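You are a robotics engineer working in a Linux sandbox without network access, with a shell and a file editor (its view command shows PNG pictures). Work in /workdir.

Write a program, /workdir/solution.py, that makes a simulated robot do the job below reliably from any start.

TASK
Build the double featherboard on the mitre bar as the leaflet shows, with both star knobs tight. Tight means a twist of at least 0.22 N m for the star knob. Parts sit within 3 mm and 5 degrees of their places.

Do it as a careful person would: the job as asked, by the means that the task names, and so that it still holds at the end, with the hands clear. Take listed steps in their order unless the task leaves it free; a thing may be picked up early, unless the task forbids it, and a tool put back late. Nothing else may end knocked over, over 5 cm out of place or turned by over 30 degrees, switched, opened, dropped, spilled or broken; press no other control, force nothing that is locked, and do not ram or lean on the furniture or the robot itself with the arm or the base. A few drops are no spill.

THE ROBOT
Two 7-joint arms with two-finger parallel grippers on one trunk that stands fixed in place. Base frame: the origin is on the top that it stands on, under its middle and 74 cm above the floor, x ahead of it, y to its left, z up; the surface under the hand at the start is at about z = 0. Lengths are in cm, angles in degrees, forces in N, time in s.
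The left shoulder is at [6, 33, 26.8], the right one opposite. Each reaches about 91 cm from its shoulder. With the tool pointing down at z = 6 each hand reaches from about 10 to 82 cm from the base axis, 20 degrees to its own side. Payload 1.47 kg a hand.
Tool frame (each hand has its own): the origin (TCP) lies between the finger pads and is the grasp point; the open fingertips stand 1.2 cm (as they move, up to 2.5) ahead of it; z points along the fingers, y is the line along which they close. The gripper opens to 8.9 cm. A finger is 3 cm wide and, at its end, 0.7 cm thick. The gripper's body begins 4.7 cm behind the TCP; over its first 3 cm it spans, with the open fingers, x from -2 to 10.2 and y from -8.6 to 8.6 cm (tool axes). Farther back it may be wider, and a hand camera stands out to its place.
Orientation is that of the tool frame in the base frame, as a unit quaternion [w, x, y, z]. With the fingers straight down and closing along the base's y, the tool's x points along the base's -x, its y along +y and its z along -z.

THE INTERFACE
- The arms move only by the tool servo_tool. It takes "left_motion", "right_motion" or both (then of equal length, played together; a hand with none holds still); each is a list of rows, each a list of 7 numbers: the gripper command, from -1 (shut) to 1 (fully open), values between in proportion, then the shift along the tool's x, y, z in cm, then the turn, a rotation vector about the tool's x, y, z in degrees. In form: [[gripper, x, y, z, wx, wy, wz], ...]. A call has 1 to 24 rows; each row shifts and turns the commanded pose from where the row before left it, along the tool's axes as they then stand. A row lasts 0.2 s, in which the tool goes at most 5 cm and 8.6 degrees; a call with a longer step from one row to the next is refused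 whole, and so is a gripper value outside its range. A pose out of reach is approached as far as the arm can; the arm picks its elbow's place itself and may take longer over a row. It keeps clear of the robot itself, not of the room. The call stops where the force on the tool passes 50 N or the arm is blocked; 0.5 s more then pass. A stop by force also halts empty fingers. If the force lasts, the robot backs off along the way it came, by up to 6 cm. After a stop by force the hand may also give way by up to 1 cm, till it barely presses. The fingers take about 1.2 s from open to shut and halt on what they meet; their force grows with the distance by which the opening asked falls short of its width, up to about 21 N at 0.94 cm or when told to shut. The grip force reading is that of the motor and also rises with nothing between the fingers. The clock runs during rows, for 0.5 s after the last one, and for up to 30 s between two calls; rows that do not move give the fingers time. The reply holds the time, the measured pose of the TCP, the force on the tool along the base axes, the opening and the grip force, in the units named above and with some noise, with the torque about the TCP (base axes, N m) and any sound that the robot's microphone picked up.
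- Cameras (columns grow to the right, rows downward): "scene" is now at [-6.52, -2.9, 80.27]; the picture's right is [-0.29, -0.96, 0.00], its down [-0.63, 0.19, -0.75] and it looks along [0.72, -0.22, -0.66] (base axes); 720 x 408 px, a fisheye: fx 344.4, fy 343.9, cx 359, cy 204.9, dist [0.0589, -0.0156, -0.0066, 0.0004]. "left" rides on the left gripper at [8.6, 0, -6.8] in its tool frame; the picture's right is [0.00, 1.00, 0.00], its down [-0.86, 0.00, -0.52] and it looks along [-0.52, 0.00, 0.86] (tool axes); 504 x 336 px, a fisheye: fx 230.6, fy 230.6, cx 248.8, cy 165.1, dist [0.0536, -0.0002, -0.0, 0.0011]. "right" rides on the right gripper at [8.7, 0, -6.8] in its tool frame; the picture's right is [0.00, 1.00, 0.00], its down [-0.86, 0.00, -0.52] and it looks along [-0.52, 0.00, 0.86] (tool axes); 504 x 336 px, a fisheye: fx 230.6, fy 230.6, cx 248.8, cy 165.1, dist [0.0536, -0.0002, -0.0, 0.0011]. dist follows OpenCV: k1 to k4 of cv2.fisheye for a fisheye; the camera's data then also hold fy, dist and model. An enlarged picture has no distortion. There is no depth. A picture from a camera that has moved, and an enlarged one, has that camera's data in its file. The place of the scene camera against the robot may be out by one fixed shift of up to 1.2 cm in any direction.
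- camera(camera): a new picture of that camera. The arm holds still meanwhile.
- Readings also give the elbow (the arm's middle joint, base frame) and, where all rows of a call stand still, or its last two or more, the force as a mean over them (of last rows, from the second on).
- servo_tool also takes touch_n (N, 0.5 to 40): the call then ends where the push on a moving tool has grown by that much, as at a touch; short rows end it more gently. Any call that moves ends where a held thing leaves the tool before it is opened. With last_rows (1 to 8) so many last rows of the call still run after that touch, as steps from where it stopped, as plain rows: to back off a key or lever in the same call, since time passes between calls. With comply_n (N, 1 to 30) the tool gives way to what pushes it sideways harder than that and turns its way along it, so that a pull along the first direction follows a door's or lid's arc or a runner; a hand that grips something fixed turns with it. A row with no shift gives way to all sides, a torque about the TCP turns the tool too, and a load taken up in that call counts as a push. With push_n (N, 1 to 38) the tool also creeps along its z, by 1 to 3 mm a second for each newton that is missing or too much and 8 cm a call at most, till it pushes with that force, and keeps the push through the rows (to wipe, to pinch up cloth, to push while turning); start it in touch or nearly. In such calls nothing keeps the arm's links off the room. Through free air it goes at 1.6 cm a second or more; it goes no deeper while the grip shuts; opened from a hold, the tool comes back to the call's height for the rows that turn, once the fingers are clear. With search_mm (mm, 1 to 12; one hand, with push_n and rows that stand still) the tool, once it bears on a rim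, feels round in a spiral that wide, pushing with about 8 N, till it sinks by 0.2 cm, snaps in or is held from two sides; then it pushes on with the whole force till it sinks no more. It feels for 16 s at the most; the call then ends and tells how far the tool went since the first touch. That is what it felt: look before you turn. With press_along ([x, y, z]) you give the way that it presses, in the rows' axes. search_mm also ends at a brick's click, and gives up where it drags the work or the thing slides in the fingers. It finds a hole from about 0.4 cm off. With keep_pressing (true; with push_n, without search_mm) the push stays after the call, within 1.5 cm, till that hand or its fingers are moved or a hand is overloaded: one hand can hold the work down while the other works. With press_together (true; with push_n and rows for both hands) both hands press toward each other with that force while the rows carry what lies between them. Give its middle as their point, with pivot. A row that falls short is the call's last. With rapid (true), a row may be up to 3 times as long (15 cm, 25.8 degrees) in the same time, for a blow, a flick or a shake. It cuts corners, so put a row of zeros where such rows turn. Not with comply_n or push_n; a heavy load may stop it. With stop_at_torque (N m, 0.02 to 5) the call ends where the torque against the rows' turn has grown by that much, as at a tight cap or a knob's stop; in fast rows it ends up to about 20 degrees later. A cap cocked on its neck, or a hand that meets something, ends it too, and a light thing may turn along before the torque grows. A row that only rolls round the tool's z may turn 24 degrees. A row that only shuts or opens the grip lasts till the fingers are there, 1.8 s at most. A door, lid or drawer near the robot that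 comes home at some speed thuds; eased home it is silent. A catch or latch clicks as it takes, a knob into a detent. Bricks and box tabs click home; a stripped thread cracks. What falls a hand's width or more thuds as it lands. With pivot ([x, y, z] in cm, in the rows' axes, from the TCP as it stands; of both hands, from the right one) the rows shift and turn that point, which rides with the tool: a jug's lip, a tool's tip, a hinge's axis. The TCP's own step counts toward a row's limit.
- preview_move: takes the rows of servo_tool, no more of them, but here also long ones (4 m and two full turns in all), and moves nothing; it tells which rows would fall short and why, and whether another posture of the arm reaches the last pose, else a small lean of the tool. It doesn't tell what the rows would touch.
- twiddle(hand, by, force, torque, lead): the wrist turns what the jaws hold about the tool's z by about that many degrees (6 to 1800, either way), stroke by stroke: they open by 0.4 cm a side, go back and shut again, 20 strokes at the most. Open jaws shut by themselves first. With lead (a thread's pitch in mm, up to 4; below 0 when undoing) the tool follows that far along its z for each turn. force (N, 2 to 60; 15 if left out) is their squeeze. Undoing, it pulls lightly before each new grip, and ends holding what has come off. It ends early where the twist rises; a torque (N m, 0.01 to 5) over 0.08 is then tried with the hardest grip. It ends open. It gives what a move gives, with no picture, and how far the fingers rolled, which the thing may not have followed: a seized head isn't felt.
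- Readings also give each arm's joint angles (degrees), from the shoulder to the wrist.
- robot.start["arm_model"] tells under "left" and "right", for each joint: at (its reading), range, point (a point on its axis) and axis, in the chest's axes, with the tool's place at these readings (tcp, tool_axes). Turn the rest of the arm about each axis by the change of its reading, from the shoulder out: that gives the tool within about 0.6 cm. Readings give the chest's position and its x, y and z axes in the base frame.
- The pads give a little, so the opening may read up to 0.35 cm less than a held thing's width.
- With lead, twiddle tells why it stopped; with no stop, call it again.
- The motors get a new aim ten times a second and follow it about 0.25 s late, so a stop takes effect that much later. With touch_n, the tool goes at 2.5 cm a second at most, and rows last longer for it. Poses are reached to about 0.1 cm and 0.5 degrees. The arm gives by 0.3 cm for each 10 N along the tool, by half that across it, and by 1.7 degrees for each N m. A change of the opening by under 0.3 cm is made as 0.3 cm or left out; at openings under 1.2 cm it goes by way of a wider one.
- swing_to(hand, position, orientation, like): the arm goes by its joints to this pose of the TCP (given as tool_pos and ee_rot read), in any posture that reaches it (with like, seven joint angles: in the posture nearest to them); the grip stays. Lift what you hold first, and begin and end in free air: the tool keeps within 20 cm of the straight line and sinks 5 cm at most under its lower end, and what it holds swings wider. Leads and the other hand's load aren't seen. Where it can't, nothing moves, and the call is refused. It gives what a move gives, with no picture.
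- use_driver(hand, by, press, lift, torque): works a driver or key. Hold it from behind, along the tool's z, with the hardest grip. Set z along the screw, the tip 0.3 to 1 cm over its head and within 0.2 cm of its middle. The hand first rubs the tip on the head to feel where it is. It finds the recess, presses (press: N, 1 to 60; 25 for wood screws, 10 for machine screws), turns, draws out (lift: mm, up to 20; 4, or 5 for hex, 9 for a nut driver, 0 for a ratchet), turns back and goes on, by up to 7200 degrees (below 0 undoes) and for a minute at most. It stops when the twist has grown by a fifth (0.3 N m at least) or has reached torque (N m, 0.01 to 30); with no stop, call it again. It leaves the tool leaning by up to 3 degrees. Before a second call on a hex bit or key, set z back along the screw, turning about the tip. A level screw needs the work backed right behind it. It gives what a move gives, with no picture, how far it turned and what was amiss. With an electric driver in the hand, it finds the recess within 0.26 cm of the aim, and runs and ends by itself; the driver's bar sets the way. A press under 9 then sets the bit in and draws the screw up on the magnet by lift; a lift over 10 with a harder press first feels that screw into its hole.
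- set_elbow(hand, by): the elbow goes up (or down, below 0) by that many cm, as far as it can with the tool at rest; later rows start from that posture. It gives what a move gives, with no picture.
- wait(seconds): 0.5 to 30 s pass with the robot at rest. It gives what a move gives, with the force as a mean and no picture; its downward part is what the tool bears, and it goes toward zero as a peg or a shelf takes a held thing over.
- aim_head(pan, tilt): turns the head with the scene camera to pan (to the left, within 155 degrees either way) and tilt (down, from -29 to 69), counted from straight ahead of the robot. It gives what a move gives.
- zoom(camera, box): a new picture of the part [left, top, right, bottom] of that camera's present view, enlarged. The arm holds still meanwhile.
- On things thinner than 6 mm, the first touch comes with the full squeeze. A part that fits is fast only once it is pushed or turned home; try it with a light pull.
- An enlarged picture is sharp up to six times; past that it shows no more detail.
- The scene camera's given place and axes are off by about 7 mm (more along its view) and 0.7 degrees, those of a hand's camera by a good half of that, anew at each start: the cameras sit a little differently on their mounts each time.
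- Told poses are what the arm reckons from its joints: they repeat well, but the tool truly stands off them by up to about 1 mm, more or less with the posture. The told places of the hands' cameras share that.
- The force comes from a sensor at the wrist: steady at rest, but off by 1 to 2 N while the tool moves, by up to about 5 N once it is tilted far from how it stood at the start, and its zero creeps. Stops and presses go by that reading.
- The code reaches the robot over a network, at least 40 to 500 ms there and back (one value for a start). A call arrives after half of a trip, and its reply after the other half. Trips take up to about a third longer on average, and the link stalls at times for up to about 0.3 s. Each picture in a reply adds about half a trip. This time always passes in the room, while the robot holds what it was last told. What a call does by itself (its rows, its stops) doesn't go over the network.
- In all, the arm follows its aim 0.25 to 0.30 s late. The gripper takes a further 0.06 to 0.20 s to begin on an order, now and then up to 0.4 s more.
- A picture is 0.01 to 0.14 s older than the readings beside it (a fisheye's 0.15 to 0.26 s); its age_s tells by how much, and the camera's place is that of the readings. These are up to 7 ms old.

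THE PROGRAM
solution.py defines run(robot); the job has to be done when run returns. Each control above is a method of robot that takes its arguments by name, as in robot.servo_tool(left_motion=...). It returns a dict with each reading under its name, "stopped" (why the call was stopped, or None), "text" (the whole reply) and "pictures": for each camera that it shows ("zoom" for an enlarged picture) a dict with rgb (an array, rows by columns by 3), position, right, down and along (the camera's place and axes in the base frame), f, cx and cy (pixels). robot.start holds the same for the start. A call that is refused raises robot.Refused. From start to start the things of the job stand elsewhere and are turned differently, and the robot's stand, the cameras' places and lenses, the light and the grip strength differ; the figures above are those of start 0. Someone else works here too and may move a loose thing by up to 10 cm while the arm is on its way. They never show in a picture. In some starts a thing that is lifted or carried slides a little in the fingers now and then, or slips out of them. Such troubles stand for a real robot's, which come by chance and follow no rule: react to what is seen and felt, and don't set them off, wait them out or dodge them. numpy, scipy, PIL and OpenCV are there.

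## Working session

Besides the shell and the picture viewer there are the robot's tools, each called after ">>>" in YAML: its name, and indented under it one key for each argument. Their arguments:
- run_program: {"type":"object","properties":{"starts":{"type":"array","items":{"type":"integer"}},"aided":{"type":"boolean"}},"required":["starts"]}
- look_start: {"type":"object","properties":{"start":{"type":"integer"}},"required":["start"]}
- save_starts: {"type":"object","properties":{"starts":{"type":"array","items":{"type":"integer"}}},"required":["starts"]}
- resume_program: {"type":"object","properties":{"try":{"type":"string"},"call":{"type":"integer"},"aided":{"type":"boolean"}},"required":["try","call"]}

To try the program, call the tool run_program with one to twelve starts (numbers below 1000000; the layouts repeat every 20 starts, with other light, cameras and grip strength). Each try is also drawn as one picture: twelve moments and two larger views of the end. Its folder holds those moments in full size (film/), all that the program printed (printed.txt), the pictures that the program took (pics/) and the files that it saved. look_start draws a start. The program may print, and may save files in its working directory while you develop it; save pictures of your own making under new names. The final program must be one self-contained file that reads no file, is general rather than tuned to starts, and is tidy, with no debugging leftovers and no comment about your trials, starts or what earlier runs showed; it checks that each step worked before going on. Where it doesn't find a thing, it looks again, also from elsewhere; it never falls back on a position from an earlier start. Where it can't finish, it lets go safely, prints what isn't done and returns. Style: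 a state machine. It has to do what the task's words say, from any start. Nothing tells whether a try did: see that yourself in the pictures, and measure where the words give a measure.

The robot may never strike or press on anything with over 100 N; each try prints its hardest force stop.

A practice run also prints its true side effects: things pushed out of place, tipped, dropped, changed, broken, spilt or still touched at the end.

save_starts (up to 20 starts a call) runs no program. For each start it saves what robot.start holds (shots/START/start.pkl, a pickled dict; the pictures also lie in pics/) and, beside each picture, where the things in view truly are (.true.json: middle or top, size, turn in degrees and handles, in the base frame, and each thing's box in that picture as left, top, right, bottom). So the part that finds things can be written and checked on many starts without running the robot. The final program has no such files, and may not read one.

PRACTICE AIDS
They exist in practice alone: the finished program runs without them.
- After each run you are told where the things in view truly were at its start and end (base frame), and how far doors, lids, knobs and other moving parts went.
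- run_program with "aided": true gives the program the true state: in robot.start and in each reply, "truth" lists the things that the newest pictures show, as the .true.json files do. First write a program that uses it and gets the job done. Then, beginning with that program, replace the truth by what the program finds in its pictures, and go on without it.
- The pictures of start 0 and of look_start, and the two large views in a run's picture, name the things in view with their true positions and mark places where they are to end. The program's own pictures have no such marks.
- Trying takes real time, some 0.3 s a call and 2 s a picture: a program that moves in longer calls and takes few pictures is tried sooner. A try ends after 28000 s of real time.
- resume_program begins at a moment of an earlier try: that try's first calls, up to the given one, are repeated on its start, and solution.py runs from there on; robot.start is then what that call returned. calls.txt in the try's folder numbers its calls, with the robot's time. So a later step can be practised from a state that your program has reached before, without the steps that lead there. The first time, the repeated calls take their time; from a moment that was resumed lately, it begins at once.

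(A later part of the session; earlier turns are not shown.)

```bash
cd /workdir && cat src/1_geometry.py src/2_shapes.py
```

```text
"""Builds the double featherboard on the mitre bar, in the order of the leaflet.

Parts are found by matching their outlines in the pictures and measured by fitting
their edges. A state machine fetches each part, lowers it over the studs, screws the
knobs tight and checks every step by sight and by feel. Lengths are in cm, angles in
degrees, forces in N; a pose is a 4 x 4 matrix in the base frame unless said otherwise.
"""
from contextlib import suppress
from dataclasses import dataclass, replace
from functools import cached_property
from itertools import product

import cv2
import numpy as np
from scipy.optimize import least_squares
from scipy.spatial.transform import Rotation

UP = np.array([0.0, 0.0, 1.0])


# ---------------------------------------------------------------- poses

def pose(position=(0, 0, 0), turn=(0, 0, 0)):
    """The pose at a position, turned by a rotation vector."""
    matrix = np.eye(4)
    matrix[:3, :3] = Rotation.from_rotvec(np.array(turn, float), degrees=True).as_matrix()
    matrix[:3, 3] = position
    return matrix


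def frame(axes, position):
    """The pose whose axes are the columns of a nearly orthonormal matrix."""
    matrix = pose(position)
    matrix[:3, :3] = Rotation.from_matrix(axes).as_matrix()
    return matrix


def level(x, y, z, yaw=0.0):
    return pose((x, y, z), (0, 0, yaw))


def pointing_down(position, yaw):
    """A tool pose with the fingers down; at yaw 0 they close along the base's y."""
    return level(*position, yaw) @ pose(turn=(0, 180, 0))


def leaning(angle):
    """Leans a tool about the line along which it closes; above zero its camera rises."""
    return pose(turn=(0, angle, 0))


def inverse(matrix):
    return np.linalg.inv(matrix)


def apply(matrix, points):
    return np.asarray(points, float) @ matrix[:3, :3].T + matrix[:3, 3]


def shifted(matrix, shift):
    return pose(shift) @ matrix


def at_height(matrix, z):
    return shifted(matrix, (0, 0, z - matrix[2, 3]))


def nudged(matrix, step):
    """The pose shifted by step[:3] and turned about its own origin by step[3:]."""
    result = pose(turn=step[3:]) @ matrix
    result[:3, 3] = matrix[:3, 3] + step[:3]
    return result


def turned_about(point, turn):
    return pose(point, turn) @ pose(np.negative(point))


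def turn_of(matrix):
    return Rotation.from_matrix(matrix[:3, :3]).as_rotvec(degrees=True)


def yaw_of(matrix):
    return np.degrees(np.arctan2(-matrix[0, 1], matrix[1, 1]))


def tilt_of(matrix):
    return np.degrees(np.arccos(np.clip(matrix[2, 2], -1, 1)))


def wrapped(angle, period=360.0):
    return (angle + period / 2) % period - period / 2


def unit(vectors):
    return vectors / np.maximum(np.linalg.norm(vectors, axis=-1, keepdims=True), 1e-9)


def apart(a, b):
    """The level distance between the origins of two poses."""
    return float(np.hypot(*(a[:2, 3] - b[:2, 3])))


# ---------------------------------------------------------------- the kit
# A part's origin is the middle of its underside, between its holes; y runs along the
# bar and x toward the combs' teeth.

BOARD_TOP = 2.0
BAR_THICKNESS = 0.93
STUD_TOP = 8.23
STUD_RADIUS = 0.4
STUDS = (-4.5, 4.5)


def segment(a, b, gap=0.2):
    """Points along a straight edge, each followed by the edge's direction."""
    a, b = np.array(a, float), np.array(b, float)
    count = max(1, round(np.linalg.norm(b - a) / gap))
    share = (np.arange(count)[:, None] + 0.5) / count
    return np.hstack([a + share * (b - a), np.tile(unit(b - a), (count, 1))])


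def polygon(corners, z, gap=0.2):
    return np.vstack([segment((*a, z), (*b, z), gap)
                      for a, b in zip(corners, corners[1:] + corners[:1])])


def rectangle(half_x, half_y):
    return [(-half_x, -half_y), (half_x, -half_y), (half_x, half_y), (-half_x, half_y)]


def circle(radius, z, y=0.0, count=32):
    angle = np.arange(count) * 2 * np.pi / count
    cos, sin, zero = np.cos(angle), np.sin(angle), np.zeros(count)
    return np.column_stack([radius * cos, y + radius * sin, zero + z, -sin, cos, zero])


def star_radius(angle):
    return 1.7 + 0.29 * np.cos(6 * angle)


def star(inset, z, count=96):
    """The rim of a knob's star; one of its lobes points along y."""
    angle = np.arange(count) * 2 * np.pi / count
    radius = star_radius(angle)
    points = np.column_stack([radius * np.sin(angle), radius * np.cos(angle), np.full(count, z)])
    along = unit(np.roll(points, -1, 0) - np.roll(points, 1, 0))
    return np.hstack([points - inset * np.cross(UP, along), along])


def cylinder_edges(y, radius, low, high, eye, foot=False):
    """The two flanks of an upright cylinder as seen from eye, and the near half of its foot."""
    offset = eye[:2] - (0.0, y)
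    toward = np.arctan2(offset[1], offset[0])
    spread = np.arccos(min(1.0, radius / max(np.linalg.norm(offset), 1e-9)))
    edges = []
    for angle in (toward - spread, toward + spread):
        base = (radius * np.cos(angle), y + radius * np.sin(angle))
        edges.append(segment((*base, low), (*base, high), 0.12))
    if foot:
        rim = circle(radius, low, y, 48)
        edges.append(rim[(rim[:, :2] - (0.0, y)) @ unit(offset) > radius * np.cos(spread)])
    return np.vstack(edges)


@dataclass(eq=False)
class Kind:
    """What one kind of part looks like and how it is held."""
    name: str
    height: float
    outline: list                # corners of the footprint
    top: np.ndarray              # edges that show from any side above
    face: np.ndarray             # points on the top face
    tint: tuple                  # weights on log red, green, blue: high on the part, low round it
    period: float                # turn after which it looks the same; 0 for a round part
    cylinders: tuple = ()        # y, radius, low, high and whether the foot shows
    width: float = 0.0           # between the fingers
    grip_x: float = 0.0          # middle of the grip
    grip_z: float = 0.0          # fingertips over the underside
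    rests: tuple = (0.0,)        # heights over the board at which it is laid out
    stand: tuple = ()            # outlines of what it is laid out on
    tilts: tuple = (0,)          # tilts in which it may come to rest after a fall
    reversible: bool = False     # fits either way up

    def edges(self, eye):
        top = self.top
        if eye[2] < self.height and not self.long:
            top = top[(top[:, :2] @ eye[:2] > 0) & (np.hypot(top[:, 0], top[:, 1]) > 1)]
        return np.vstack([top] + [cylinder_edges(*c[:4], eye, *c[4:]) for c in self.cylinders])

    @cached_property
    def radius(self):
        return float(np.linalg.norm(self.outline, axis=1).max())

    @property
    def long(self):
        return self.radius > 3

    @cached_property
    def hull(self):
        return np.vstack([polygon(self.outline, z, 0.4)[:, :3] for z in (0.0, self.height)])

    @cached_property
    def solid(self):
        """Points on the hull and all over the top."""
        steps = np.arange(-self.radius, self.radius, 0.5)
        top = [(x, y, self.height) for x, y in product(steps, steps) if self.covers(x, y)]
        return np.vstack([self.hull, top])

    @cached_property
    def middle(self):
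        return np.array([self.grip_x, 0.0, self.height / 2])

    @cached_property
    def surround(self):
        """Points a little outside of the footprint, at the height of the top face."""
        rim = polygon(self.outline, self.face[0, 2], 0.5)
        return rim[:, :3] + 0.9 * np.cross(rim[:, 3:], UP)

    def covers(self, x, y):
        return cv2.pointPolygonTest(np.float32(self.outline), (x, y), False) > 0

    def resembles(self, other):
        return abs(self.radius - other.radius) < 0.3

    def lowest(self, place):
        return float(apply(place, self.hull)[:, 2].min())


class Knob(Kind):
    """Its edges are rounded, so only its silhouette is crisp."""
    HUB_RADIUS, HUB_HEIGHT, FILLET = 1.0, 1.4, 0.3

    def outside(self, points):
        """About how far the points lie outside of the knob; below zero inside."""
        x, y, z = np.moveaxis(points, -1, 0)
        radius, angle = np.hypot(x, y), np.arctan2(x, y)
        side = (radius - star_radius(angle)) / np.hypot(1, np.sin(6 * angle))
        side = np.maximum(side + self.FILLET, 0)
        top = np.maximum(z - self.height + self.FILLET, 0)
        return np.minimum(np.maximum(np.hypot(side, top) - self.FILLET, self.HUB_HEIGHT - z),
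                          np.maximum(radius - self.HUB_RADIUS, np.maximum(-z, z - 2.0)))

    @cached_property
    def rims(self):
        fillet = [star(self.FILLET * (1 - np.cos(angle)), self.height - self.FILLET * (1 - np.sin(angle)))
                  for angle in np.radians((10, 35, 60, 85))]
        return np.vstack(fillet + [star(0, self.HUB_HEIGHT), circle(self.HUB_RADIUS, 0, count=48)])

    @cached_property
    def hull(self):
        return self.rims[::2, :3]

    def edges(self, eye):
        rim = star(0, 0, 384)
        facing = np.cross(rim[:, 3:], rim[:, :3] - eye)[:, 2] > 0
        flanks = [segment((x, y, self.HUB_HEIGHT), (x, y, self.height - self.FILLET), 0.15)
                  for x, y in rim[facing != np.roll(facing, 1), :2]]
        edges = np.vstack([self.rims, cylinder_edges(0, self.HUB_RADIUS, 0, self.HUB_HEIGHT, eye), *flanks])
        steps = 4.0 * np.linspace(-1, 1, 60) * np.abs(np.linspace(-1, 1, 60))
        rays = edges[:, None, :3] + steps[:, None] * unit(edges[:, :3] - eye)[:, None]
        return edges[self.outside(rays).min(1) > -0.01]


def disc(radius):
    return [tuple(point) for point in circle(radius, 0.0, count=12)[:, :2]]


def strip(half_y, xs, z):
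    return np.array([(x, y, z) for x in xs for y in np.linspace(-half_y, half_y, 24)
                     if abs(abs(y) - STUDS[1]) > 0.7])


def comb(name, tint):
    corners = [(-1.6, 8.0), (-1.6, -8.0)]
    for start in np.linspace(-8.0, 7.58, 21):
        corners += [(1.4, start), (4.0, start - 1.6), (4.0, start - 1.18), (1.4, start + 0.42)]
    teeth = polygon(corners, 1.6, 0.6)
    body = polygon([(1.4, 8.0), (-1.6, 8.0), (-1.6, -8.0), (1.4, -8.0)], 1.6, 0.12)
    top = [teeth[teeth[:, 0] > 1.39], body[body[:, 0] < 1.39]]
    top += [circle(0.465, 1.6, y, 48) for y in STUDS]
    outline = [(-1.6, -8.0), (1.4, -8.0), (4.0, -9.6), (4.0, 6.4), (1.4, 8.0), (-1.6, 8.0)]
    return Kind(name, 1.6, outline, np.vstack(top), strip(7.5, (-1.0, 0.0, 0.9), 1.6), tint, 360,
                width=5.6, grip_x=1.2, grip_z=0.15)


BAR = Kind("mitre bar", STUD_TOP, rectangle(1.5, 10.5),
           np.vstack([polygon(rectangle(1.47, 10.47), BAR_THICKNESS - 0.04, 0.25)]
                     + [circle(0.3, STUD_TOP, y) for y in STUDS]),
           strip(10.0, (-1.0, 1.0), BAR_THICKNESS), (-2.5, 0.0, 2.5), 180,
           cylinders=tuple((y, STUD_RADIUS, 1.4, STUD_TOP - 0.2) for y in STUDS))
WALNUT = comb("walnut comb", (-0.3, -1.0, -0.3))
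MAPLE = comb("maple comb", (0.0, 1.0, 1.5))
STRAP = Kind("clamp strap", 0.8, rectangle(1.2, 6.5),
             np.vstack([polygon(rectangle(1.19, 6.49), 0.8, 0.15)]
                       + [circle(0.465, 0.8, y, 40) for y in STUDS]),
             strip(6.0, (-0.7, 0.0, 0.7), 0.8), (-1.0, 0.0, 1.0), 180, width=2.4, grip_z=-0.3,
             rests=(0.8, 0.0), reversible=True,
             stand=tuple(polygon([(x, y + side) for x, y in rectangle(2.2, 0.4)], 0.0)
                         for side in (-2.6, 2.6)))
SPACER = Kind("spacer", 2.2, disc(1.3),
              np.vstack([circle(1.25, 2.2, count=64), circle(0.455, 2.2, count=40)]),
              circle(0.85, 2.2)[:, :3], (0.0, -0.8, -0.6), 0, ((0.0, 1.3, 0.05, 2.1, True),),
              width=2.6, grip_z=0.3, stand=(circle(0.35, 1.5),), tilts=(0, 90), reversible=True)
WASHER = Kind("thick washer", 0.3, disc(1.2),
              np.vstack([circle(1.15, 0.3, count=64), circle(0.445, 0.3, count=40)]),
              circle(0.8, 0.3)[:, :3], (-2.6, 0.4, 3.4), 0, ((0.0, 1.2, 0.03, 0.25, True),),
              width=2.4, grip_z=-0.4, rests=(1.2, 0.0), stand=(circle(0.7, 0.0),), tilts=(0, 25),
              reversible=True)
KNOB = Knob("star knob", 2.78, disc(2.0), star(0.03, 2.62),
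            np.vstack([circle(r, 2.78, count=16)[:, :3] for r in (0.5, 1.1)]), (2.0, -2.0, 0.0), 60,
            width=3.53, grip_z=0.7, tilts=(0, 61.5, 90, 180))


def stud_tips(covered, studs):
    """What shows of the studs over a stack of that height."""
    low = min(covered + 0.15, STUD_TOP - 0.5)
    return replace(BAR, top=np.vstack([circle(0.3, STUD_TOP, y, 48) for y in studs]),
                   cylinders=tuple((y, STUD_RADIUS - 0.01, low, STUD_TOP - 0.2) for y in studs))


@dataclass
class Step:
    """One part of the leaflet: seat is its underside over the bar's, y its place along the bar."""
    kind: Kind
    seat: float
    y: float

    @property
    def place(self):
        return pose((0, self.y, self.seat))


def leaflet_steps():
    steps, seat = [], BAR_THICKNESS
    for kind, places in ((WALNUT, (0.0,)), (SPACER, STUDS), (MAPLE, (0.0,)), (STRAP, (0.0,)),
                         (WASHER, STUDS), (KNOB, STUDS)):
        steps += [Step(kind, seat, y) for y in places]
        seat += kind.height
    return steps


# What a part may come to lie on: the table, the kit board and the long parts of the stack.
FLOORS = (0.0, BOARD_TOP, *(BOARD_TOP + s.seat + s.kind.height for s in leaflet_steps() if s.kind.long))
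```

```bash
cd /workdir && cat src/3_vision.py
```

```text
# ---------------------------------------------------------------- seeing

def sample(image, uv):
    """The image at the pixel positions uv, of shape (rows, columns, 2); zero outside."""
    return cv2.remap(image, uv.astype(np.float32), None, cv2.INTER_LINEAR)


def edge_field(image, blur, floor):
    """Per pixel, the edge's doubled angle as a vector whose length nears 1 on a clear edge."""
    smooth = cv2.GaussianBlur(image, (0, 0), blur)
    gx = cv2.Sobel(smooth, cv2.CV_32F, 1, 0, scale=0.125)
    gy = cv2.Sobel(smooth, cv2.CV_32F, 0, 1, scale=0.125)
    energy = (gx * gx + gy * gy).sum(2)
    noise = max(floor ** 2, 4.0 * float(np.percentile(energy[::3, ::3], 35)))
    return np.dstack([(gx * gx - gy * gy).sum(2), (2 * gx * gy).sum(2)]) / (energy + noise)[..., None]


def doubled(directions):
    """The doubled angle of the normals of plane directions, as in edge_field."""
    x, y = np.moveaxis(unit(directions), -1, 0)
    return np.stack([y * y - x * x, -2 * x * y], -1)


class View:
    """A picture and the camera that took it; mount corrects the camera's told pose."""

    def __init__(self, picture, mount=np.eye(4)):
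        self.picture = picture
        self.told = frame(np.array([picture[k] for k in ("right", "down", "along")]).T,
                          picture["position"])
        self.pose = self.told @ mount
        self.fields = {}

    @cached_property
    def image(self):
        return np.log(self.picture["rgb"].astype(np.float32) + 15.0)

    @cached_property
    def smooth(self):
        return cv2.GaussianBlur(self.image, (0, 0), 0.9)

    def field(self, place, slack):
        """The edge field, blurred so that it forgives a miss of about slack at that place."""
        blur = max(1.3, round(2 * slack * float(self.scale(place[:3, 3]))) / 2)
        if blur not in self.fields:
            self.fields[blur] = edge_field(self.image, blur, 0.0104 / blur)
        return self.fields[blur]

    def pixels(self, local):
        """Where points, given in the camera's axes, show in the picture."""
        p = self.picture
        if "dist" in p:
            radius = np.maximum(np.hypot(local[..., 0], local[..., 1]), 1e-9)
            angle = np.minimum(np.arctan2(radius, local[..., 2]), 1.5)
            scale = angle * np.polyval([*p["dist"][::-1], 1.0], angle ** 2) / radius
        else:
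            scale = 1.0 / np.maximum(local[..., 2], 1e-3)
        return local[..., :2] * scale[..., None] * (p["f"], p.get("fy", p["f"])) + (p["cx"], p["cy"])

    def project(self, points):
        return self.pixels(apply(inverse(self.pose), points))

    def inside(self, uv, margin=3.0):
        size = np.array(self.picture["rgb"].shape[1::-1])
        return np.all((uv >= margin) & (uv <= size - 1 - margin), axis=-1)

    def scale(self, points):
        """Pixels per cm at these points."""
        return self.picture["f"] / np.linalg.norm(points - self.pose[:3, 3], axis=-1)

    def edges(self, kind, place):
        """A part's edges from here: points of the part, their pixels and their directions."""
        edges = kind.edges(apply(inverse(place), self.pose[:3, 3]))
        uv = self.project(apply(place, edges[:, :3]))
        along = self.project(apply(place, edges[:, :3] + 0.01 * edges[:, 3:])) - uv
        return edges[:, :3], uv, unit(along)


def outline_match(view, kind, place):
    """How well the picture's edges run along those of a part at this place, up to 1."""
    _, uv, along = view.edges(kind, place)
    seen = max(view.inside(uv).sum(), 0.7 * len(uv))
    return float((sample(view.field(place, 0.04), uv[None])[0] * doubled(along)).sum() / seen)


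def tint_match(view, kind, place):
    """How far a part's face stands out from its surround in its own colour, about 1 if clearly."""
    tints = []
    for points in (kind.face, kind.surround):
        uv = view.project(apply(place, points))
        uv = uv[view.inside(uv)]
        if len(uv) < 5:
            return 0.0
        tints.append(np.median(sample(view.smooth, uv[None])[0] @ kind.tint))
    return float(tints[0] - tints[1])


def nearest_edges(view, kind, place, reach):
    """Pairs the part's edges with the picture's within reach: points, pixels, normals, weights."""
    points, uv, along = view.edges(kind, place)
    scale = view.scale(apply(place, points))
    normal = along[:, ::-1] * (1, -1)
    span = max(2.5, reach * float(scale.mean()))
    offsets = np.arange(-np.ceil(span) - 1, np.ceil(span) + 1.25, 0.5)
    line = uv[:, None] + offsets[:, None] * normal[:, None]
    profile = sum(sample(view.smooth, line + side * along[:, None]) for side in (-1.5, 0.0, 1.5))
    slope = np.linalg.norm(profile[:, 2:] - profile[:, :-2], axis=2) / 3
    before, middle, after = slope[:, :-2], slope[:, 1:-1], slope[:, 2:]
    offsets = offsets[2:-2]
    merit = np.sqrt(middle) * np.exp(-1.5 * (offsets / span) ** 2)
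    merit *= (middle >= before) & (middle > after)
    best = np.arange(len(uv)), merit.argmax(1)
    bend = np.minimum(before[best] - 2 * middle[best] + after[best], -1e-9)
    found = offsets[best[1]] + 0.25 * np.clip((before[best] - after[best]) / bend, -1, 1)
    uv = uv + found[:, None] * normal
    weight = np.clip((sample(view.field(place, 0), uv[None])[0] * doubled(along)).sum(1), 0, 1) ** 2
    keep = view.inside(uv, span + 2) & (merit[best] > 0) & (weight > 0.05)
    return points[keep], uv[keep], (normal / scale[:, None])[keep], weight[keep]


def fit(views, kind, start, spread, reaches=(0.3, 0.15, 0.08, 0.05), mount_spread=(0,) * 6):
    """Fits a part's pose to the edges in the views.

    spread tells how far the pose may differ from start in each of its six ways (see
    nudged), mount_spread the same for the camera on its mount. Returns both corrections
    applied: the pose, and the mount's change.
    """
    spreads = np.array([*spread, *mount_spread], float)
    free = spreads > 0

    def poses(values):
        step = np.zeros(12)
        step[free] = values * spreads[free]
        return nudged(start, step[:6]), pose(step[6:9], step[9:])

    def misses(values, pairs):
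        place, change = poses(values)
        return np.concatenate([
            ((view.pixels(apply(inverse(camera @ change) @ place, points)) - uv) * normal).sum(1)
            for view, camera, (points, uv, normal, _) in zip(views, cameras, pairs)])

    cameras = [view.pose for view in views]
    values = np.zeros(free.sum())
    for reach in reaches:
        for _ in range(2):
            pairs = [nearest_edges(view, kind, poses(values)[0], reach) for view in views]
            weight = np.concatenate([pair[3] * 60 / max(len(pair[3]), 60) for pair in pairs])
            for _ in range(3):
                miss = misses(values, pairs)
                slopes = np.column_stack([(misses(values + 1e-3 * way, pairs) - miss) / 1e-3
                                          for way in np.eye(len(values))])
                trust = weight / (1 + (3 * miss / reach) ** 2) ** 2 / (0.4 * reach) ** 2
                values = values - np.linalg.solve(
                    (slopes.T * trust) @ slopes + np.eye(len(values)),
                    (slopes.T * trust) @ miss + values)
            for view, camera in zip(views, cameras):
                view.pose = camera @ poses(values)[1]
    return poses(values)


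def spot(view, kind, z, box, least=0.4):
    """Likely poses of a part that lies level at height z within box (x0, y0, x1, y1)."""
    cell = 0.14 if kind.long else 0.1
    half = int((kind.radius + 1.2) / cell)
    xs = np.arange(box[0] - half * cell, box[2] + (half + 1) * cell, cell)
    ys = np.arange(box[1] - half * cell, box[3] + (half + 1) * cell, cell)
    top = kind.face[0, 2]
    plane = np.stack([*np.meshgrid(xs, ys), np.full((len(ys), len(xs)), z + top)], -1)
    uv = view.project(plane)
    seen = cv2.erode(view.inside(uv).astype(np.uint8), np.ones((7, 7), np.uint8)) > 0
    if seen.sum() < 100:
        return []
    shrink = float(np.median(view.scale(plane[seen]))) * cell
    flat = sample(cv2.GaussianBlur(view.image, (0, 0), max(0.3, 0.4 * shrink)), uv)
    flat[~seen] = flat[seen].mean(0)
    edges = edge_field(flat, 1.0, 0.02) * seen[..., None]
    tint = flat @ np.array(kind.tint, np.float32)
    rim = kind.top[np.abs(kind.top[:, 2] - top) < 0.2]

    def stamp(points, values, turn):
        patch = np.zeros((2 * half + 1, 2 * half + 1, np.shape(values)[-1]), np.float32)
        column, row = (np.round(apply(turn, points)[:, :2] / cell).astype(int) + half).T
        np.add.at(patch, (row, column), np.asarray(values) / len(points))
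        return patch

    best = np.full((len(ys) - 2 * half, len(xs) - 2 * half), -9.0, np.float32)
    best_yaw = np.zeros_like(best)
    for yaw in np.arange(0, max(kind.period, 1), min(10.0, 20.0 / kind.radius)):
        turn = level(0, 0, 0, yaw)
        lines = stamp(rim[:, :3], doubled(apply(turn, rim[:, 3:])[:, :2]), turn)
        contrast = stamp(kind.face, [1.0], turn) - stamp(kind.surround, [1.0], turn)
        score = cv2.matchTemplate(edges, lines, cv2.TM_CCORR)
        score += 0.5 * np.clip(cv2.matchTemplate(tint, contrast, cv2.TM_CCORR), -0.6, 0.6)
        better = score > best
        best[better], best_yaw[better] = score[better], yaw
    places = []
    while len(places) < 4 and best.max() > least:
        row, column = np.unravel_index(best.argmax(), best.shape)
        places.append(level(xs[column + half], ys[row + half], z, best_yaw[row, column]))
        cv2.circle(best, (int(column), int(row)), int(1.2 / cell), -9.0, -1)
    return places


def box_round(place, margin):
    x, y = place[:2, 3]
    return x - margin, y - margin, x + margin, y + margin


def box_corners(box):
    return np.array([(x, y, BOARD_TOP + 1.0) for x in box[::2] for y in box[1::2]])


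@dataclass(eq=False)
class Sighting:
    kind: Kind
    place: np.ndarray
    match: float
    tint: float = 0.0

    @property
    def middle(self):
        return apply(self.place, self.kind.middle)

    @property
    def flat(self):
        return tilt_of(self.place) < 1

    @property
    def merit(self):
        return self.match + 0.5 * min(self.tint, 1.0) + 0.1 * (self.flat and not self.kind.long)

    def agrees_with(self, other):
        return (self.kind is other.kind and np.linalg.norm(self.middle - other.middle) < 0.6
                and abs(tilt_of(self.place) - tilt_of(other.place)) < 10)


def seem_apart(view, one, other):
    """How far apart two parts show in a view, in cm."""
    middles = np.array([one.middle, other.middle])
    return float(np.linalg.norm(np.diff(view.project(middles), axis=0)) / view.scale(middles).mean())


def sightings(view, kind, box, heights, slack=0.1):
    """The parts of a kind that lie in box at one of the heights, the best first.

    slack is how far their height may seem to be off in this view.
    """
    found = []
    for z in heights:
        for place in spot(view, kind, z, box):
            tint = tint_match(view, kind, place)
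            if tint > 0.15:
                spread = (0.5, 0.5, slack, 0, 0, 3.0 if kind.period else 0)
                place = fit([view], kind, place, spread, (0.3, 0.15, 0.08))[0]
                found.append(Sighting(kind, place, outline_match(view, kind, place), tint))
    return sorted((one for one in found if one.match > 0.55), key=lambda one: -one.merit)


def aligned(view, kind, place, reach):
    """The part shifted level, by up to about reach, to where its edges match best."""
    middle = apply(place, kind.middle)
    ray, scale = middle - view.pose[:3, 3], float(view.scale(middle))
    steps = np.linspace(-reach, reach, 25)
    shifts = np.stack(np.meshgrid(steps, steps), -1).reshape(-1, 2)
    _, uv, along = view.edges(kind, place)
    some = slice(None, None, max(1, len(uv) // 100))
    field = sample(view.field(place, max(reach / 17, 0.03)), uv[some] + scale * shifts[:, None])
    scores = (field * doubled(along[some])).sum(2).mean(1)
    across = view.pose[:3, :2] @ shifts[scores.argmax()]
    return Sighting(kind, shifted(place, across - ray * across[2] / ray[2]), scores.max())


def strays(view, kind, box, height, floor_under):
    """Like sightings, but for parts that have fallen to about that height and may lie tilted."""
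    found = []
    eye = view.pose[:3, 3]
    for lead in spot(view, kind, height, box, least=0.3):
        tint = tint_match(view, kind, lead)
        if tint < 0.4 and height == BOARD_TOP:
            continue
        ray = apply(lead, kind.middle + kind.height / 2 * UP) - eye
        guesses = []
        for turn in resting_turns(kind, lead) if tint > 0.4 else [level(0, 0, 0, yaw_of(lead))]:
            z = min(floor_under(eye + ray), height) + apply(turn, kind.middle)[2] - kind.lowest(turn)
            middle = eye + ray * (z - eye[2]) / ray[2]
            guesses.append(aligned(view, kind, shifted(turn, middle - apply(turn, kind.middle)), 1.2))
        for guess in sorted(guesses, key=lambda guess: -guess.match)[:6]:
            place = resting_place([view], kind, guess.place)
            found.append(Sighting(kind, place, outline_match(view, kind, place), tint))
    return [one for one in found if one.match > (0.55 if one.flat and one.tint > 0.4 else 0.7)]


def resting_turns(kind, lead):
    """The ways in which a fallen part may be turned; a long one about as lead shows it."""
    if kind.long:
        return [level(0, 0, 0, yaw_of(lead)) @ pose(turn=(pitch, roll, 0))
                for pitch in (-24, -16, -8, 0, 8, 16, 24) for roll in (-30, -15, 0, 15, 30)]
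    return [level(0, 0, 0, yaw) @ pose(turn=(0, tilt, 0)) for tilt in kind.tilts
            for yaw in np.arange(0, 360 if tilt % 180 else max(kind.period, 1), 15)]


def distinct(view, found):
    """The best of each group of sightings that show the same thing."""
    best = []
    for one in sorted(found, key=lambda one: -one.merit):
        if all(seem_apart(view, one, other) > min(one.kind.radius, other.kind.radius, 4.0)
               for other in best):
            best.append(one)
    return best


def likeliest(found, place):
    """Of the sightings that are about as good as the best, the one nearest to place."""
    best = max(one.merit for one in found)
    return min((one for one in found if one.merit > best - 0.15), key=lambda one: apart(one.place, place))


def zoom_box(lens, camera, points):
    """The part of a camera's wide view that holds the points; lens is any such view."""
    uv = lens.pixels(apply(inverse(camera), points))
    size = np.array(lens.picture["rgb"].shape[1::-1])
    low = np.clip(uv.min(0), 0, size - 30)
    high = np.clip(uv.max(0), low + 30, size)
    return [int(value) for value in (*low, *high)]


def mount_from(views, bars):
    """The camera mount's correction and the bar's pose that agree best with single-view fits."""
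    def poses(values):
        return pose(values[:3], values[3:6]), level(*values[6:8], BOARD_TOP, values[8])

    def misses(values):
        mount, bar = poses(values)
        return np.concatenate([0.05 * values[:6]] + [
            (apply(inverse(view.told @ mount) @ bar, BAR.hull[::8])
             - apply(inverse(view.pose) @ seen, BAR.hull[::8])).ravel()
            for view, seen in zip(views, bars)])

    start = [0] * 6 + [*bars[0][:2, 3], yaw_of(bars[0])]
    return poses(least_squares(misses, start, loss="soft_l1", f_scale=0.05).x)


def resting_heights(kind):
    return {BOARD_TOP + kind.rests[0], *FLOORS}


def resting_place(views, kind, guess):
    """A loose part's pose from two views; level and at its usual height if it is nearly so."""
    spin = 2.0 if kind.period else 0
    sway = 1.0 if tilt_of(guess) < 1 else 4.0
    free = fit(views, kind, guess, (0.3, 0.3, 0.3, sway, sway, max(spin, sway - 1)))[0]
    rest = min(resting_heights(kind), key=lambda z: abs(z - free[2, 3]))
    if tilt_of(free) > (3 if kind.long else 10) or abs(free[2, 3] - rest) > 0.35:
        return free
    return fit(views, kind, level(*free[:2, 3], rest, yaw_of(free)), (0.2, 0.2, 0, 0, 0, spin), (0.1, 0.05))[0]


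def close_place(far, near, part):
    """Where a part lies that was sighted in the far view, which tells its height and tilt poorly."""
    kind, eye = part.kind, far.pose[:3, 3]
    turn = level(0, 0, 0, yaw_of(part.place))
    guesses = [part]
    for z in resting_heights(kind):
        middle = eye + (part.middle - eye) * (z + kind.middle[2] - eye[2]) / (part.middle[2] - eye[2])
        guess = Sighting(kind, shifted(turn, middle - apply(turn, kind.middle)), 0.0)
        if abs(middle[2] - part.middle[2]) < 2.0 and not guess.agrees_with(part):
            guesses.append(guess)
    places = [resting_place([far, near], kind, guess.place) for guess in guesses]
    return max((Sighting(kind, place, outline_match(near, kind, place)) for place in places),
               key=lambda one: one.merit)


def fitted_place(view, kind, place):
    """How a part shows that should be at this place on the stack; a knob may be turned and higher."""
    if kind is KNOB:
        guesses = [aligned(view, kind, place @ level(0, 0, z, yaw), 0.25)
                   for z in (0, 0.25, 0.5, 0.75) for yaw in range(0, 60, 5)]
        place = max(guesses, key=lambda guess: guess.match).place
    place = fit([view], kind, place, (0.08, 0.08, 0.05, 0, 0, 2 if kind.period else 0), (0.15, 0.08, 0.05))[0]
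    return Sighting(kind, place, outline_match(view, kind, place))


def held_place(view, kind, grip, way, slack):
    """Where a part sits in the fingers, though it may have swung from grip or slid along way.

    All poses are in the tool's frame here. One view does not tell depth well, so the part
    may have shifted along the tool's x by about slack only.
    """
    edges = kind.edges(apply(inverse(grip), view.pose[:3, 3]))
    edges = edges[::max(1, len(edges) // 150)]
    field = view.field(grip, 0.03)
    slides = np.outer(sorted(np.arange(-2.0, 2.01, 0.04), key=abs), way)
    to_camera = inverse(view.pose)
    guesses = []
    for swing in (0, -2, 2, -4, 4, -7, 7, -10, 10, -14, 14, -20, 20, -28, 28):
        swung = turned_about(apply(grip, kind.middle), (0, swing, 0)) @ grip
        local = apply(to_camera, apply(swung, edges[:, :3])[None] + slides[:, None])
        uv = view.pixels(local)
        along = view.pixels(local + 0.01 * edges[:, 3:] @ (to_camera @ swung)[:3, :3].T) - uv
        score = (sample(field, uv) * doubled(along)).sum(2).mean(1)
        guesses.append((score.max(), shifted(swung, slides[score.argmax()])))
    starts = [grip] + [start for _, start in sorted(guesses, key=lambda guess: -guess[0])[:3]]
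    spread = (slack, 0.1, 0.1, 1.0, 1.0, 1.0 if kind.period else 0)
    places = [fit([view], kind, start, spread, (0.12, 0.07, 0.04))[0] for start in starts]
    matches = [outline_match(view, kind, place) for place in places]
    best = 0 if matches[0] > max(matches) - 0.06 else int(np.argmax(matches))
    return Sighting(kind, places[best], matches[best])
```

```bash
cd /workdir && cat src/4_arm.py src/5_bench.py
```

```text
# ---------------------------------------------------------------- the arms

TRAVEL_Z = 20.0
CLEAR_Z = 15.0      # with the TCP this high, the fingers are over everything on the board
FULL_OPENING = 8.88
WRIST_LENGTH = 30.0
ELBOW_LIMIT = 26.0
JOINT_MARGINS = np.array([8, 8, 8, 5, 8, 8, 8])


class Setback(Exception):
    """A step did not work out; the state machine looks again and retries."""


def fingertips(opening):
    """How far the fingertips stand ahead of the TCP."""
    return float(np.interp(opening, (0, 2.4, 3.6, 4.4, 5.6, 7.1, 8.9),
                           (2.38, 2.47, 2.40, 2.33, 2.12, 1.80, 1.18)))


def finger_corners(tool, opening):
    return apply(tool, [(x, y * (opening / 2 + 0.7), fingertips(opening))
                        for x in (-1.5, 1.5) for y in (-1, 1)])


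def hand_clearance(tool, opening, obstacles):
    """The least distance between the gripper and the points in obstacles."""
    tip, half = fingertips(opening), opening / 2
    boxes = (((-1.5, half, tip - 1.6), (1.5, half + 0.8, tip)),
             ((-1.5, half, tip - 4.0), (1.5, half + 1.8, tip - 1.6)),
             ((-1.5, half, -4.7), (1.5, half + 4.2, tip - 4.0)),
             ((-2.5, 0.0, -12.0), (2.5, 8.6, -4.7)),
             ((-5.5, 0.0, -30.0), (5.5, 6.0, -10.0)),
             ((6.5, 0.0, -12.0), (10.4, 2.0, -4.7)))
    points = apply(inverse(tool), obstacles)
    points[:, 1] = np.abs(points[:, 1])
    gaps = [np.maximum(low - points, points - high) for low, high in boxes]
    return min(float((np.linalg.norm(np.maximum(gap, 0), axis=1) + np.minimum(gap.max(1), 0)).min())
               for gap in gaps)


class Arm:
    """One arm with its gripper and camera. aim follows the pose that it was last sent to."""

    def __init__(self, robot, side):
        self.robot, self.side = robot, side
        self.outward = 1.0 if side == "left" else -1.0
        self.reading = robot.start
        self.model = robot.start["arm_model"][side]
        self.chest = frame(np.array(robot.start["chest axes"]).T, robot.start["chest position"])
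        self.lens = View(robot.start["pictures"][side])
        self.camera = inverse(self.tool) @ self.lens.told
        self.mount = np.eye(4)
        self.aim = self.tool
        self.command = 1.0
        self.still = False
        self.bumps = 0
        self.bar = None

    def value(self, name):
        return np.array(self.reading[f"{self.side}_{name}"], float)

    @property
    def tool(self):
        w, x, y, z = self.value("ee_rot")
        return frame(Rotation.from_quat([x, y, z, w]).as_matrix(), self.value("tool_pos"))

    @property
    def opening(self):
        return float(self.value("gripper_width"))

    def holds(self, kind):
        return self.command < -0.9 and -0.4 < self.opening - kind.width < (0.6 if kind is KNOB else 0.2)

    def loaded(self):
        """Whether anything at all is between the shut fingers."""
        if self.command > -0.9:
            return False
        self.rest(3)    # ends at once if the part has just left the fingers
        self.rest(5)
        return self.opening > 0.2

    def call(self, control, **arguments):
        self.still = False
        self.reading = getattr(self.robot, control)(**arguments)
        self.bumps += "blocked" in (self.reading["stopped"] or "")
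        return self.reading["stopped"]

    def servo(self, rows, **options):
        rows = [[self.command, *map(float, row)] for row in rows]
        return self.call("servo_tool", **{f"{self.side}_motion": rows}, **options)

    def rest(self, rows=2):
        self.servo(np.zeros((rows, 6)))
        self.still = True

    def jaws(self, opening):
        command = float(np.clip(2 * opening / FULL_OPENING - 1, -1, 1))
        if command != self.command or abs(self.opening - opening) > 0.4:
            self.command = command
            self.rest(1)

    def twiddle(self, **arguments):
        stopped = self.call("twiddle", hand=self.side, **arguments)
        self.aim = self.tool
        self.command = -1.0 if self.value("finger_force") > 5 else 2 * self.opening / FULL_OPENING - 1
        return stopped

    def move(self, target, speed=15.0, **options):
        """Goes to target in a straight line; returns why it stopped short, if it did."""
        start = self.aim
        shift, turn = target[:3, 3] - start[:3, 3], turn_of(inverse(start) @ target)
        count = int(np.ceil(max(np.linalg.norm(shift) / (0.2 * speed), np.linalg.norm(turn) / 8, 1)))
        rows = [np.r_[shift @ (start @ pose(turn=turn * i / count))[:3, :3], turn] / count
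                for i in range(count)]
        for first in range(0, count, 24):
            stopped = self.servo(rows[first:first + 24], **options)
            if stopped:
                share = (self.tool[:3, 3] - start[:3, 3]) @ shift / max(shift @ shift, 1e-6)
                self.aim = shifted(start, share * shift) @ pose(turn=np.clip(share, 0, 1) * turn)
                self.follow_tool(0.0)
                return stopped
        self.aim = target
        self.follow_tool(0.0 if options else 0.25)
        return None

    def follow_tool(self, gain):
        """Keeps aim true: it follows the readings slowly, and at once if they are far off."""
        step = np.r_[self.tool[:3, 3] - self.aim[:3, 3], turn_of(self.tool @ inverse(self.aim))]
        lost = np.linalg.norm(step[:3]) > 0.6 or np.linalg.norm(step[3:]) > 2.0
        self.aim = nudged(self.aim, step * (1.0 if lost else gain))

    def go(self, target, speed=15.0):
        """A move through free air."""
        stopped = self.move(target, speed)
        if stopped or np.linalg.norm(self.tool[:3, 3] - target[:3, 3]) > 0.6:
            raise Setback(f"the {self.side} arm fell short: {stopped or 'out of reach'}")

    def turns_to(self, yaw):
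        """Poses that turn the tool about the vertical to yaw, the way round that the wrist allows."""
        change = wrapped(yaw - yaw_of(self.aim))
        if abs(self.value("joint angles")[6] + self.outward * change) > 165:
            change -= 360 * np.sign(change)
        return [nudged(self.aim, (0, 0, 0, 0, 0, part))
                for part in np.linspace(0, change, 2 + int(abs(change) / 170))[1:]]

    def rise(self, z, speed=12.0):
        if self.aim[2, 3] < z - 0.1:
            self.move(at_height(self.aim, z), speed)

    def chain(self, angles):
        """The tool's pose and the elbow's position at these joint angles."""
        model, links = self.model, [self.chest]
        for point, axis, change in zip(model["point"], model["axis"], angles - np.array(model["at"])):
            links.append(links[-1] @ turned_about(point, np.multiply(axis, change)))
        return (links[7] @ frame(np.array(model["tool_axes"]).T, model["tcp"]),
                apply(links[3], model["point"][3]))

    def posture(self, target):
        """Joint angles for target with the elbow up and inboard, or None if out of reach."""
        def misses(angles):
            tool, elbow = self.chain(angles)
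            return np.r_[tool[:3, 3] - target[:3, 3], turn_of(inverse(tool) @ target),
                         0.1 * max(0.0, self.outward * elbow[1] - ELBOW_LIMIT),
                         0.002 * angles[2] + 0.1 * max(0.0, angles[2] - 45)]

        reach = target[:3, 3] - apply(self.chest, self.model["point"][0])
        bearing = -self.outward * np.degrees(np.arctan2(reach[1], reach[0]))
        roll = wrapped(bearing + self.outward * yaw_of(target) + 180)
        limits = np.array(self.model["range"]) + JOINT_MARGINS[:, None] * (1, -1)
        start = np.clip([bearing, 0, 10, 130, 0, 55, roll], limits[:, 0] + 1, limits[:, 1] - 1)
        result = least_squares(misses, start, bounds=limits.T, ftol=1e-4, max_nfev=40)
        return result.x if np.abs(result.fun[:6]).max() < 0.2 and result.x[3] > 45 else None

    def reaches(self, target):
        return all(self.posture(at) is not None for at in (target, at_height(target, TRAVEL_Z)))

    def travel(self, target):
        """Takes the hand up, over and down to target, with the elbow kept inboard."""
        way = np.linalg.norm(target[:3, 3] - self.aim[:3, 3])
        turn = np.linalg.norm(turn_of(inverse(self.aim) @ target))
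        if way < 6 and turn < 20 and min(target[2, 3], self.aim[2, 3]) > CLEAR_Z:
            if way > 0.3 or turn > 1:
                self.go(target)
            return
        self.rise(TRAVEL_Z)
        over = at_height(target, max(TRAVEL_Z, target[2, 3]))
        angles = self.posture(over)
        if angles is None:
            raise Setback(f"the {self.side} arm does not reach there")
        x, y, z, w = Rotation.from_matrix(over[:3, :3]).as_quat()
        try:
            stopped = self.call("swing_to", hand=self.side, position=over[:3, 3].tolist(),
                                orientation=[w, x, y, z], like=angles.tolist())
        except self.robot.Refused as refusal:
            raise Setback(f"the {self.side} arm cannot swing there: {refusal}") from None
        self.aim = self.tool if stopped else over
        self.follow_tool(0.25)
        if stopped:
            raise Setback(f"the {self.side} arm's swing was stopped: {stopped}")
        if target[2, 3] < over[2, 3]:
            self.go(target)

    def look(self, points, margin=0.5):
        """An enlarged picture of the points and what lies within margin of them."""
        if not self.still:
            self.rest()
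        around = np.vstack([np.eye(3), -np.eye(3)]) * margin
        points = (np.asarray(points)[:, None] + around).reshape(-1, 3)
        box = zoom_box(self.lens, self.tool @ self.camera @ self.mount, points)
        return View(self.robot.zoom(camera=self.side, box=box)["pictures"]["zoom"], self.mount)


class Head:
    """The scene camera."""

    def __init__(self, robot):
        self.robot = robot
        self.mount = np.eye(4)
        self.lens = None

    def turn(self, pan, tilt):
        self.robot.aim_head(pan=pan, tilt=tilt)
        self.lens = View(self.robot.camera(camera="scene")["pictures"]["scene"])

    def look(self, box):
        frame_box = zoom_box(self.lens, self.lens.told @ self.mount, box_corners(box))
        return View(self.robot.zoom(camera="scene", box=frame_box)["pictures"]["zoom"], self.mount)


# ---------------------------------------------------------------- the bench

BOARD = (-10.0, -39.0, 22.0, 39.0)      # the kit board, from the bar in its cradle
LOW_CARRY = BOARD_TOP + 4.3
STUD_TIP = BOARD_TOP + STUD_TOP
MAX_TILT = 35.0                         # a part that leans more has to be stood up first
MAX_LEAN = 62.0                         # leaning more, the wrist would meet the board


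@dataclass
class Grasp:
    tool: np.ndarray
    opening: float

    @property
    def near(self):
        return self.tool @ pose((0, 0, -3.5))

    @property
    def over(self):
        return at_height(self.near, TRAVEL_Z)

    def clearance_on_way(self, obstacles):
        down = np.linspace(self.over[:3, 3], self.near[:3, 3], 12)
        way = np.vstack([down, np.linspace(self.near[:3, 3], self.tool[:3, 3], 4)]) - self.tool[:3, 3]
        return hand_clearance(self.tool, self.opening, (obstacles - way[:, None]).reshape(-1, 3))

    def resembles(self, other):
        return apart(self.tool, other.tool) < 1.5 and np.linalg.norm(turn_of(inverse(self.tool) @ other.tool)) < 25


def holds_on(part, best_yaw):
    """Ways to take a part: the fingertips' pose, a point that they must pass, and a cost."""
    kind, place = part.kind, part.place
    tilt = tilt_of(place)
    if tilt <= MAX_TILT:
        first = 90 if kind.period else best_yaw - yaw_of(place)
        yaws = first + np.arange(0, 360, min(kind.period, 180) or 15)
        offsets = (0, 0.9, -0.9, 2.5, -2.5) if kind.long else (0, 0.9, -0.9)
        for yaw, lean, offset in product(yaws, (0, 10, -10, 20, -20), offsets):
            tips = pointing_down((kind.grip_x, 0, kind.grip_z), yaw) @ leaning(lean) @ pose((offset, 0, 0))
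            yield place @ tips, apply(place, (kind.grip_x, 0, kind.height)), abs(lean) / 60 + abs(offset) / 6
        return
    if tilt > 180 - MAX_TILT:
        yaws = yaw_of(place) + 90 + np.arange(0, 360, kind.period or 30)
    else:
        heading = np.degrees(np.arctan2(-place[1, 2], -place[0, 2]))
        yaws = (heading, heading + 180) if kind.reversible else (heading,)
    for yaw, ease in product(yaws, (0, 10, 20, 30)):
        lean = ease - np.clip(tilt - MAX_LEAN, 0, 20)
        yield pointing_down(part.middle, yaw) @ leaning(lean) @ pose((0.6, 0, 0.7)), part.middle, ease / 30


class Bench:
    """What is known to lie where, and where that leaves room for a hand."""

    def __init__(self):
        self.bar = None
        self.todo = leaflet_steps()
        self.fitted = []
        self.loose = []
        self.stands = []
        self.last_seen = {}
        self.false_leads = []
        self.failed_grasps = []

    def work_yaw(self, arm):
        """The fingers close across the bar, with the camera on the inner side."""
        return yaw_of(self.bar) + 90 * arm.outward

    def halves(self):
        x, y = self.bar[:2, 3]
        return [(x + BOARD[0] - 5, y + low, x + BOARD[2] + 2, y + low + 48) for low in (-45, -3)]

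    def stack(self):
        return [Sighting(step.kind, self.bar @ step.place, 1.0) for step in self.fitted]

    def floors_in(self, box):
        """The heights to which a part may have fallen, each with its share of box."""
        yield BOARD_TOP, box
        for hull in (apply(one.place, one.kind.hull) for one in self.stack() if one.kind.long):
            low, high = np.maximum(box[:2], hull.min(0)[:2]), np.minimum(box[2:], hull.max(0)[:2])
            if all(low < high):
                yield hull[:, 2].max(), (*low, *high)

    def loose_in(self, view, kinds, box, fallen=False):
        """The parts of these kinds that show in box and are neither look-alikes nor fitted."""
        alike = {step.kind for step in self.todo if any(step.kind.resembles(kind) for kind in kinds)}
        found = [one for kind in alike
                 for one in sightings(view, kind, box, BOARD_TOP + np.array(kind.rests))]
        for kind, (height, share) in product(kinds, self.floors_in(box) if fallen else ()):
            found += strays(view, kind, share, height, self.floor_under)
        found = [one for one in found if not any(map(one.agrees_with, self.false_leads))]
        return [one for one in distinct(view, found) if one.kind in kinds and not any(
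            one.kind.resembles(other.kind) and seem_apart(view, one, other) < 1.0 for other in self.stack())]

    def add(self, found):
        self.loose += [one for one in found if not any(
            other.kind is one.kind and apart(one.place, other.place) < 2 for other in self.loose)]

    def note_fall(self, part):
        """Expects a part that left the fingers to lie right below, and puts it first in line."""
        part.place = level(*part.place[:2, 3], self.floor_under(part.middle), yaw_of(part.place))
        part.match = part.tint = 1.0
        self.last_seen[part.kind], self.false_leads = part.place, []

    def add_stand(self, part):
        if part.flat and abs(part.place[2, 3] - BOARD_TOP - part.kind.rests[0]) < 0.1:
            self.stands += [apply(part.place, outline[:, :3]) for outline in part.kind.stand]

    def floor_under(self, point):
        """The height of what lies highest there: the stack, the kit board or the table."""
        x, y, _ = apply(inverse(self.bar), point)
        tops = [BOARD_TOP + step.seat + step.kind.height for step in self.fitted
                if step.kind.long and step.kind.covers(x, y)]
        return max(tops, default=BOARD_TOP if BOARD[0] < x < BOARD[2] and BOARD[1] < y < BOARD[3] else 0.0)

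    def obstacles(self, part):
        """Points on the cradle, the studs, the stands and all parts but this one."""
        points = [polygon(rectangle(2.9, 12.0), 0.8, 0.4)]
        points += [segment((0, y, 0), (0, y, STUD_TOP), 0.4) for y in STUDS]
        if part.kind.lowest(part.place) < BOARD_TOP - 0.8:
            points.append(polygon([BOARD[:2], BOARD[2:0:-1], BOARD[2:], BOARD[::3]], 0.0, 0.5))
        return np.vstack([apply(self.bar, np.vstack(points)[:, :3]), *self.stands] + [
            apply(one.place, one.kind.solid) for one in self.stack() + self.loose if one is not part])

    def within_reach(self, arm, tool):
        """Whether the arm gets there with its wrist kept off the leaflet and whatever stands beside."""
        x, y, _ = apply(inverse(self.bar) @ tool, (0, 0, -WRIST_LENGTH))
        return x < BOARD[2] and abs(y) < BOARD[3] + 12 and arm.reaches(tool)

    def view_of(self, arm, part):
        """A pose from which the hand's camera sees the part, as near as may be to that of the grasp."""
        with suppress(Setback):
            return self.grasp_for(arm, part).over
        return pointing_down((*part.middle[:2], TRAVEL_Z + 3), self.work_yaw(arm))

    def grasp_for(self, arm, part):
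        """The grasp within reach that has a good hold and leaves the most room round the hand."""
        kind, best_yaw = part.kind, self.work_yaw(arm)
        floor = min(self.floor_under(part.middle), kind.lowest(part.place) + 0.3) + 0.05
        obstacles = self.obstacles(part)
        obstacles = obstacles[obstacles[:, 2] > floor]
        closest = obstacles[np.argsort(np.linalg.norm(obstacles - part.middle, axis=1))[:900]]
        options = []
        for (tips, point, cost), extra in product(holds_on(part, best_yaw), (1.6, 0.9)):
            tool, opening = tips @ pose((0, 0, -fingertips(kind.width))), kind.width + extra
            lowest = min(finger_corners(tool, gap)[:, 2].min() for gap in (kind.width, opening))
            grasp = Grasp(shifted(tool, max(floor - lowest, 0) * UP), opening)
            overlap = fingertips(kind.width) - apply(inverse(grasp.tool), point)[2]
            room = hand_clearance(grasp.tool, opening, closest)
            if overlap > 0.12 and room > 0:
                cost += abs(wrapped(yaw_of(tool) - best_yaw)) / 400 - min(room, 0.6)
                cost += 0.5 * sum(map(grasp.resembles, self.failed_grasps))
                if kind is WASHER:    # pinched where it overhangs, it flips away
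                    cost += 0.5 * any(self.floor_under(part.middle + side * tool[:3, 1]) < floor - 0.4
                                      for side in (-1.3, 1.3))
                options.append((cost - min(overlap, 0.5) - extra / 7, grasp))
        for _, grasp in sorted(options, key=lambda option: option[0]):
            if grasp.clearance_on_way(obstacles) > 0 and self.within_reach(arm, grasp.tool):
                return grasp
        raise Setback(f"the {arm.side} hand cannot get at the {kind.name}")

    def route(self, part, goal):
        """How far a part can be carried low on its way to goal, and the height that clears the rest."""
        obstacles = self.obstacles(part)
        way = np.linspace((0, 0), goal[:2, 3] - part.place[:2, 3], 20)
        gaps = np.linalg.norm(part.place[:2, 3] + way[:, None] - obstacles[:, :2], axis=2)
        heights = ((gaps < part.kind.radius + 5) * obstacles[:, 2]).max(1) + 1.4
        low = max(np.argmax(heights > LOW_CARRY) - 1, 0)
        return np.r_[way[low], 0], max(heights.max(), STUD_TIP + 1.5)

    def rest_for(self, arm, part, grip):
        """The tool pose that puts a held part on a free spot, as upright as the hand can lean."""
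        kind, obstacles = part.kind, self.obstacles(part)
        lean = np.degrees(np.arctan2(grip[0, 2], -grip[2, 2]))
        lean = np.clip(wrapped(lean - 50, 180 if kind.reversible else 360) + 50, -20, MAX_LEAN)
        spots = apply(self.bar, [(x, y, 0) for x in np.arange(BOARD[0] + 4, BOARD[2] - 3, 2.0)
                                 for y in np.arange(BOARD[1] + 4, BOARD[3] - 3, 2.0)])
        for point in sorted(spots, key=lambda point: np.linalg.norm(point - part.middle)):
            for turn in (0,) if kind.long else (0, 30, -30, 60, -60):
                tool = pointing_down((0, 0, 0), self.work_yaw(arm) + turn) @ leaning(lean)
                anchor = np.r_[apply(tool @ grip, kind.middle)[:2], kind.lowest(tool @ grip)]
                tool = shifted(tool, point - anchor)
                hull = apply(tool @ grip, kind.hull[::3])
                if (all(self.floor_under(corner) == BOARD_TOP for corner in hull)
                        and np.linalg.norm(hull[:, None, :2] - obstacles[:, :2], axis=2).min() > 2.0
                        and hand_clearance(tool, kind.width + 1.6, obstacles) > 0.8
                        and self.within_reach(arm, tool)):
                    return tool
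        raise Setback(f"there is no free spot for the {kind.name}")
```

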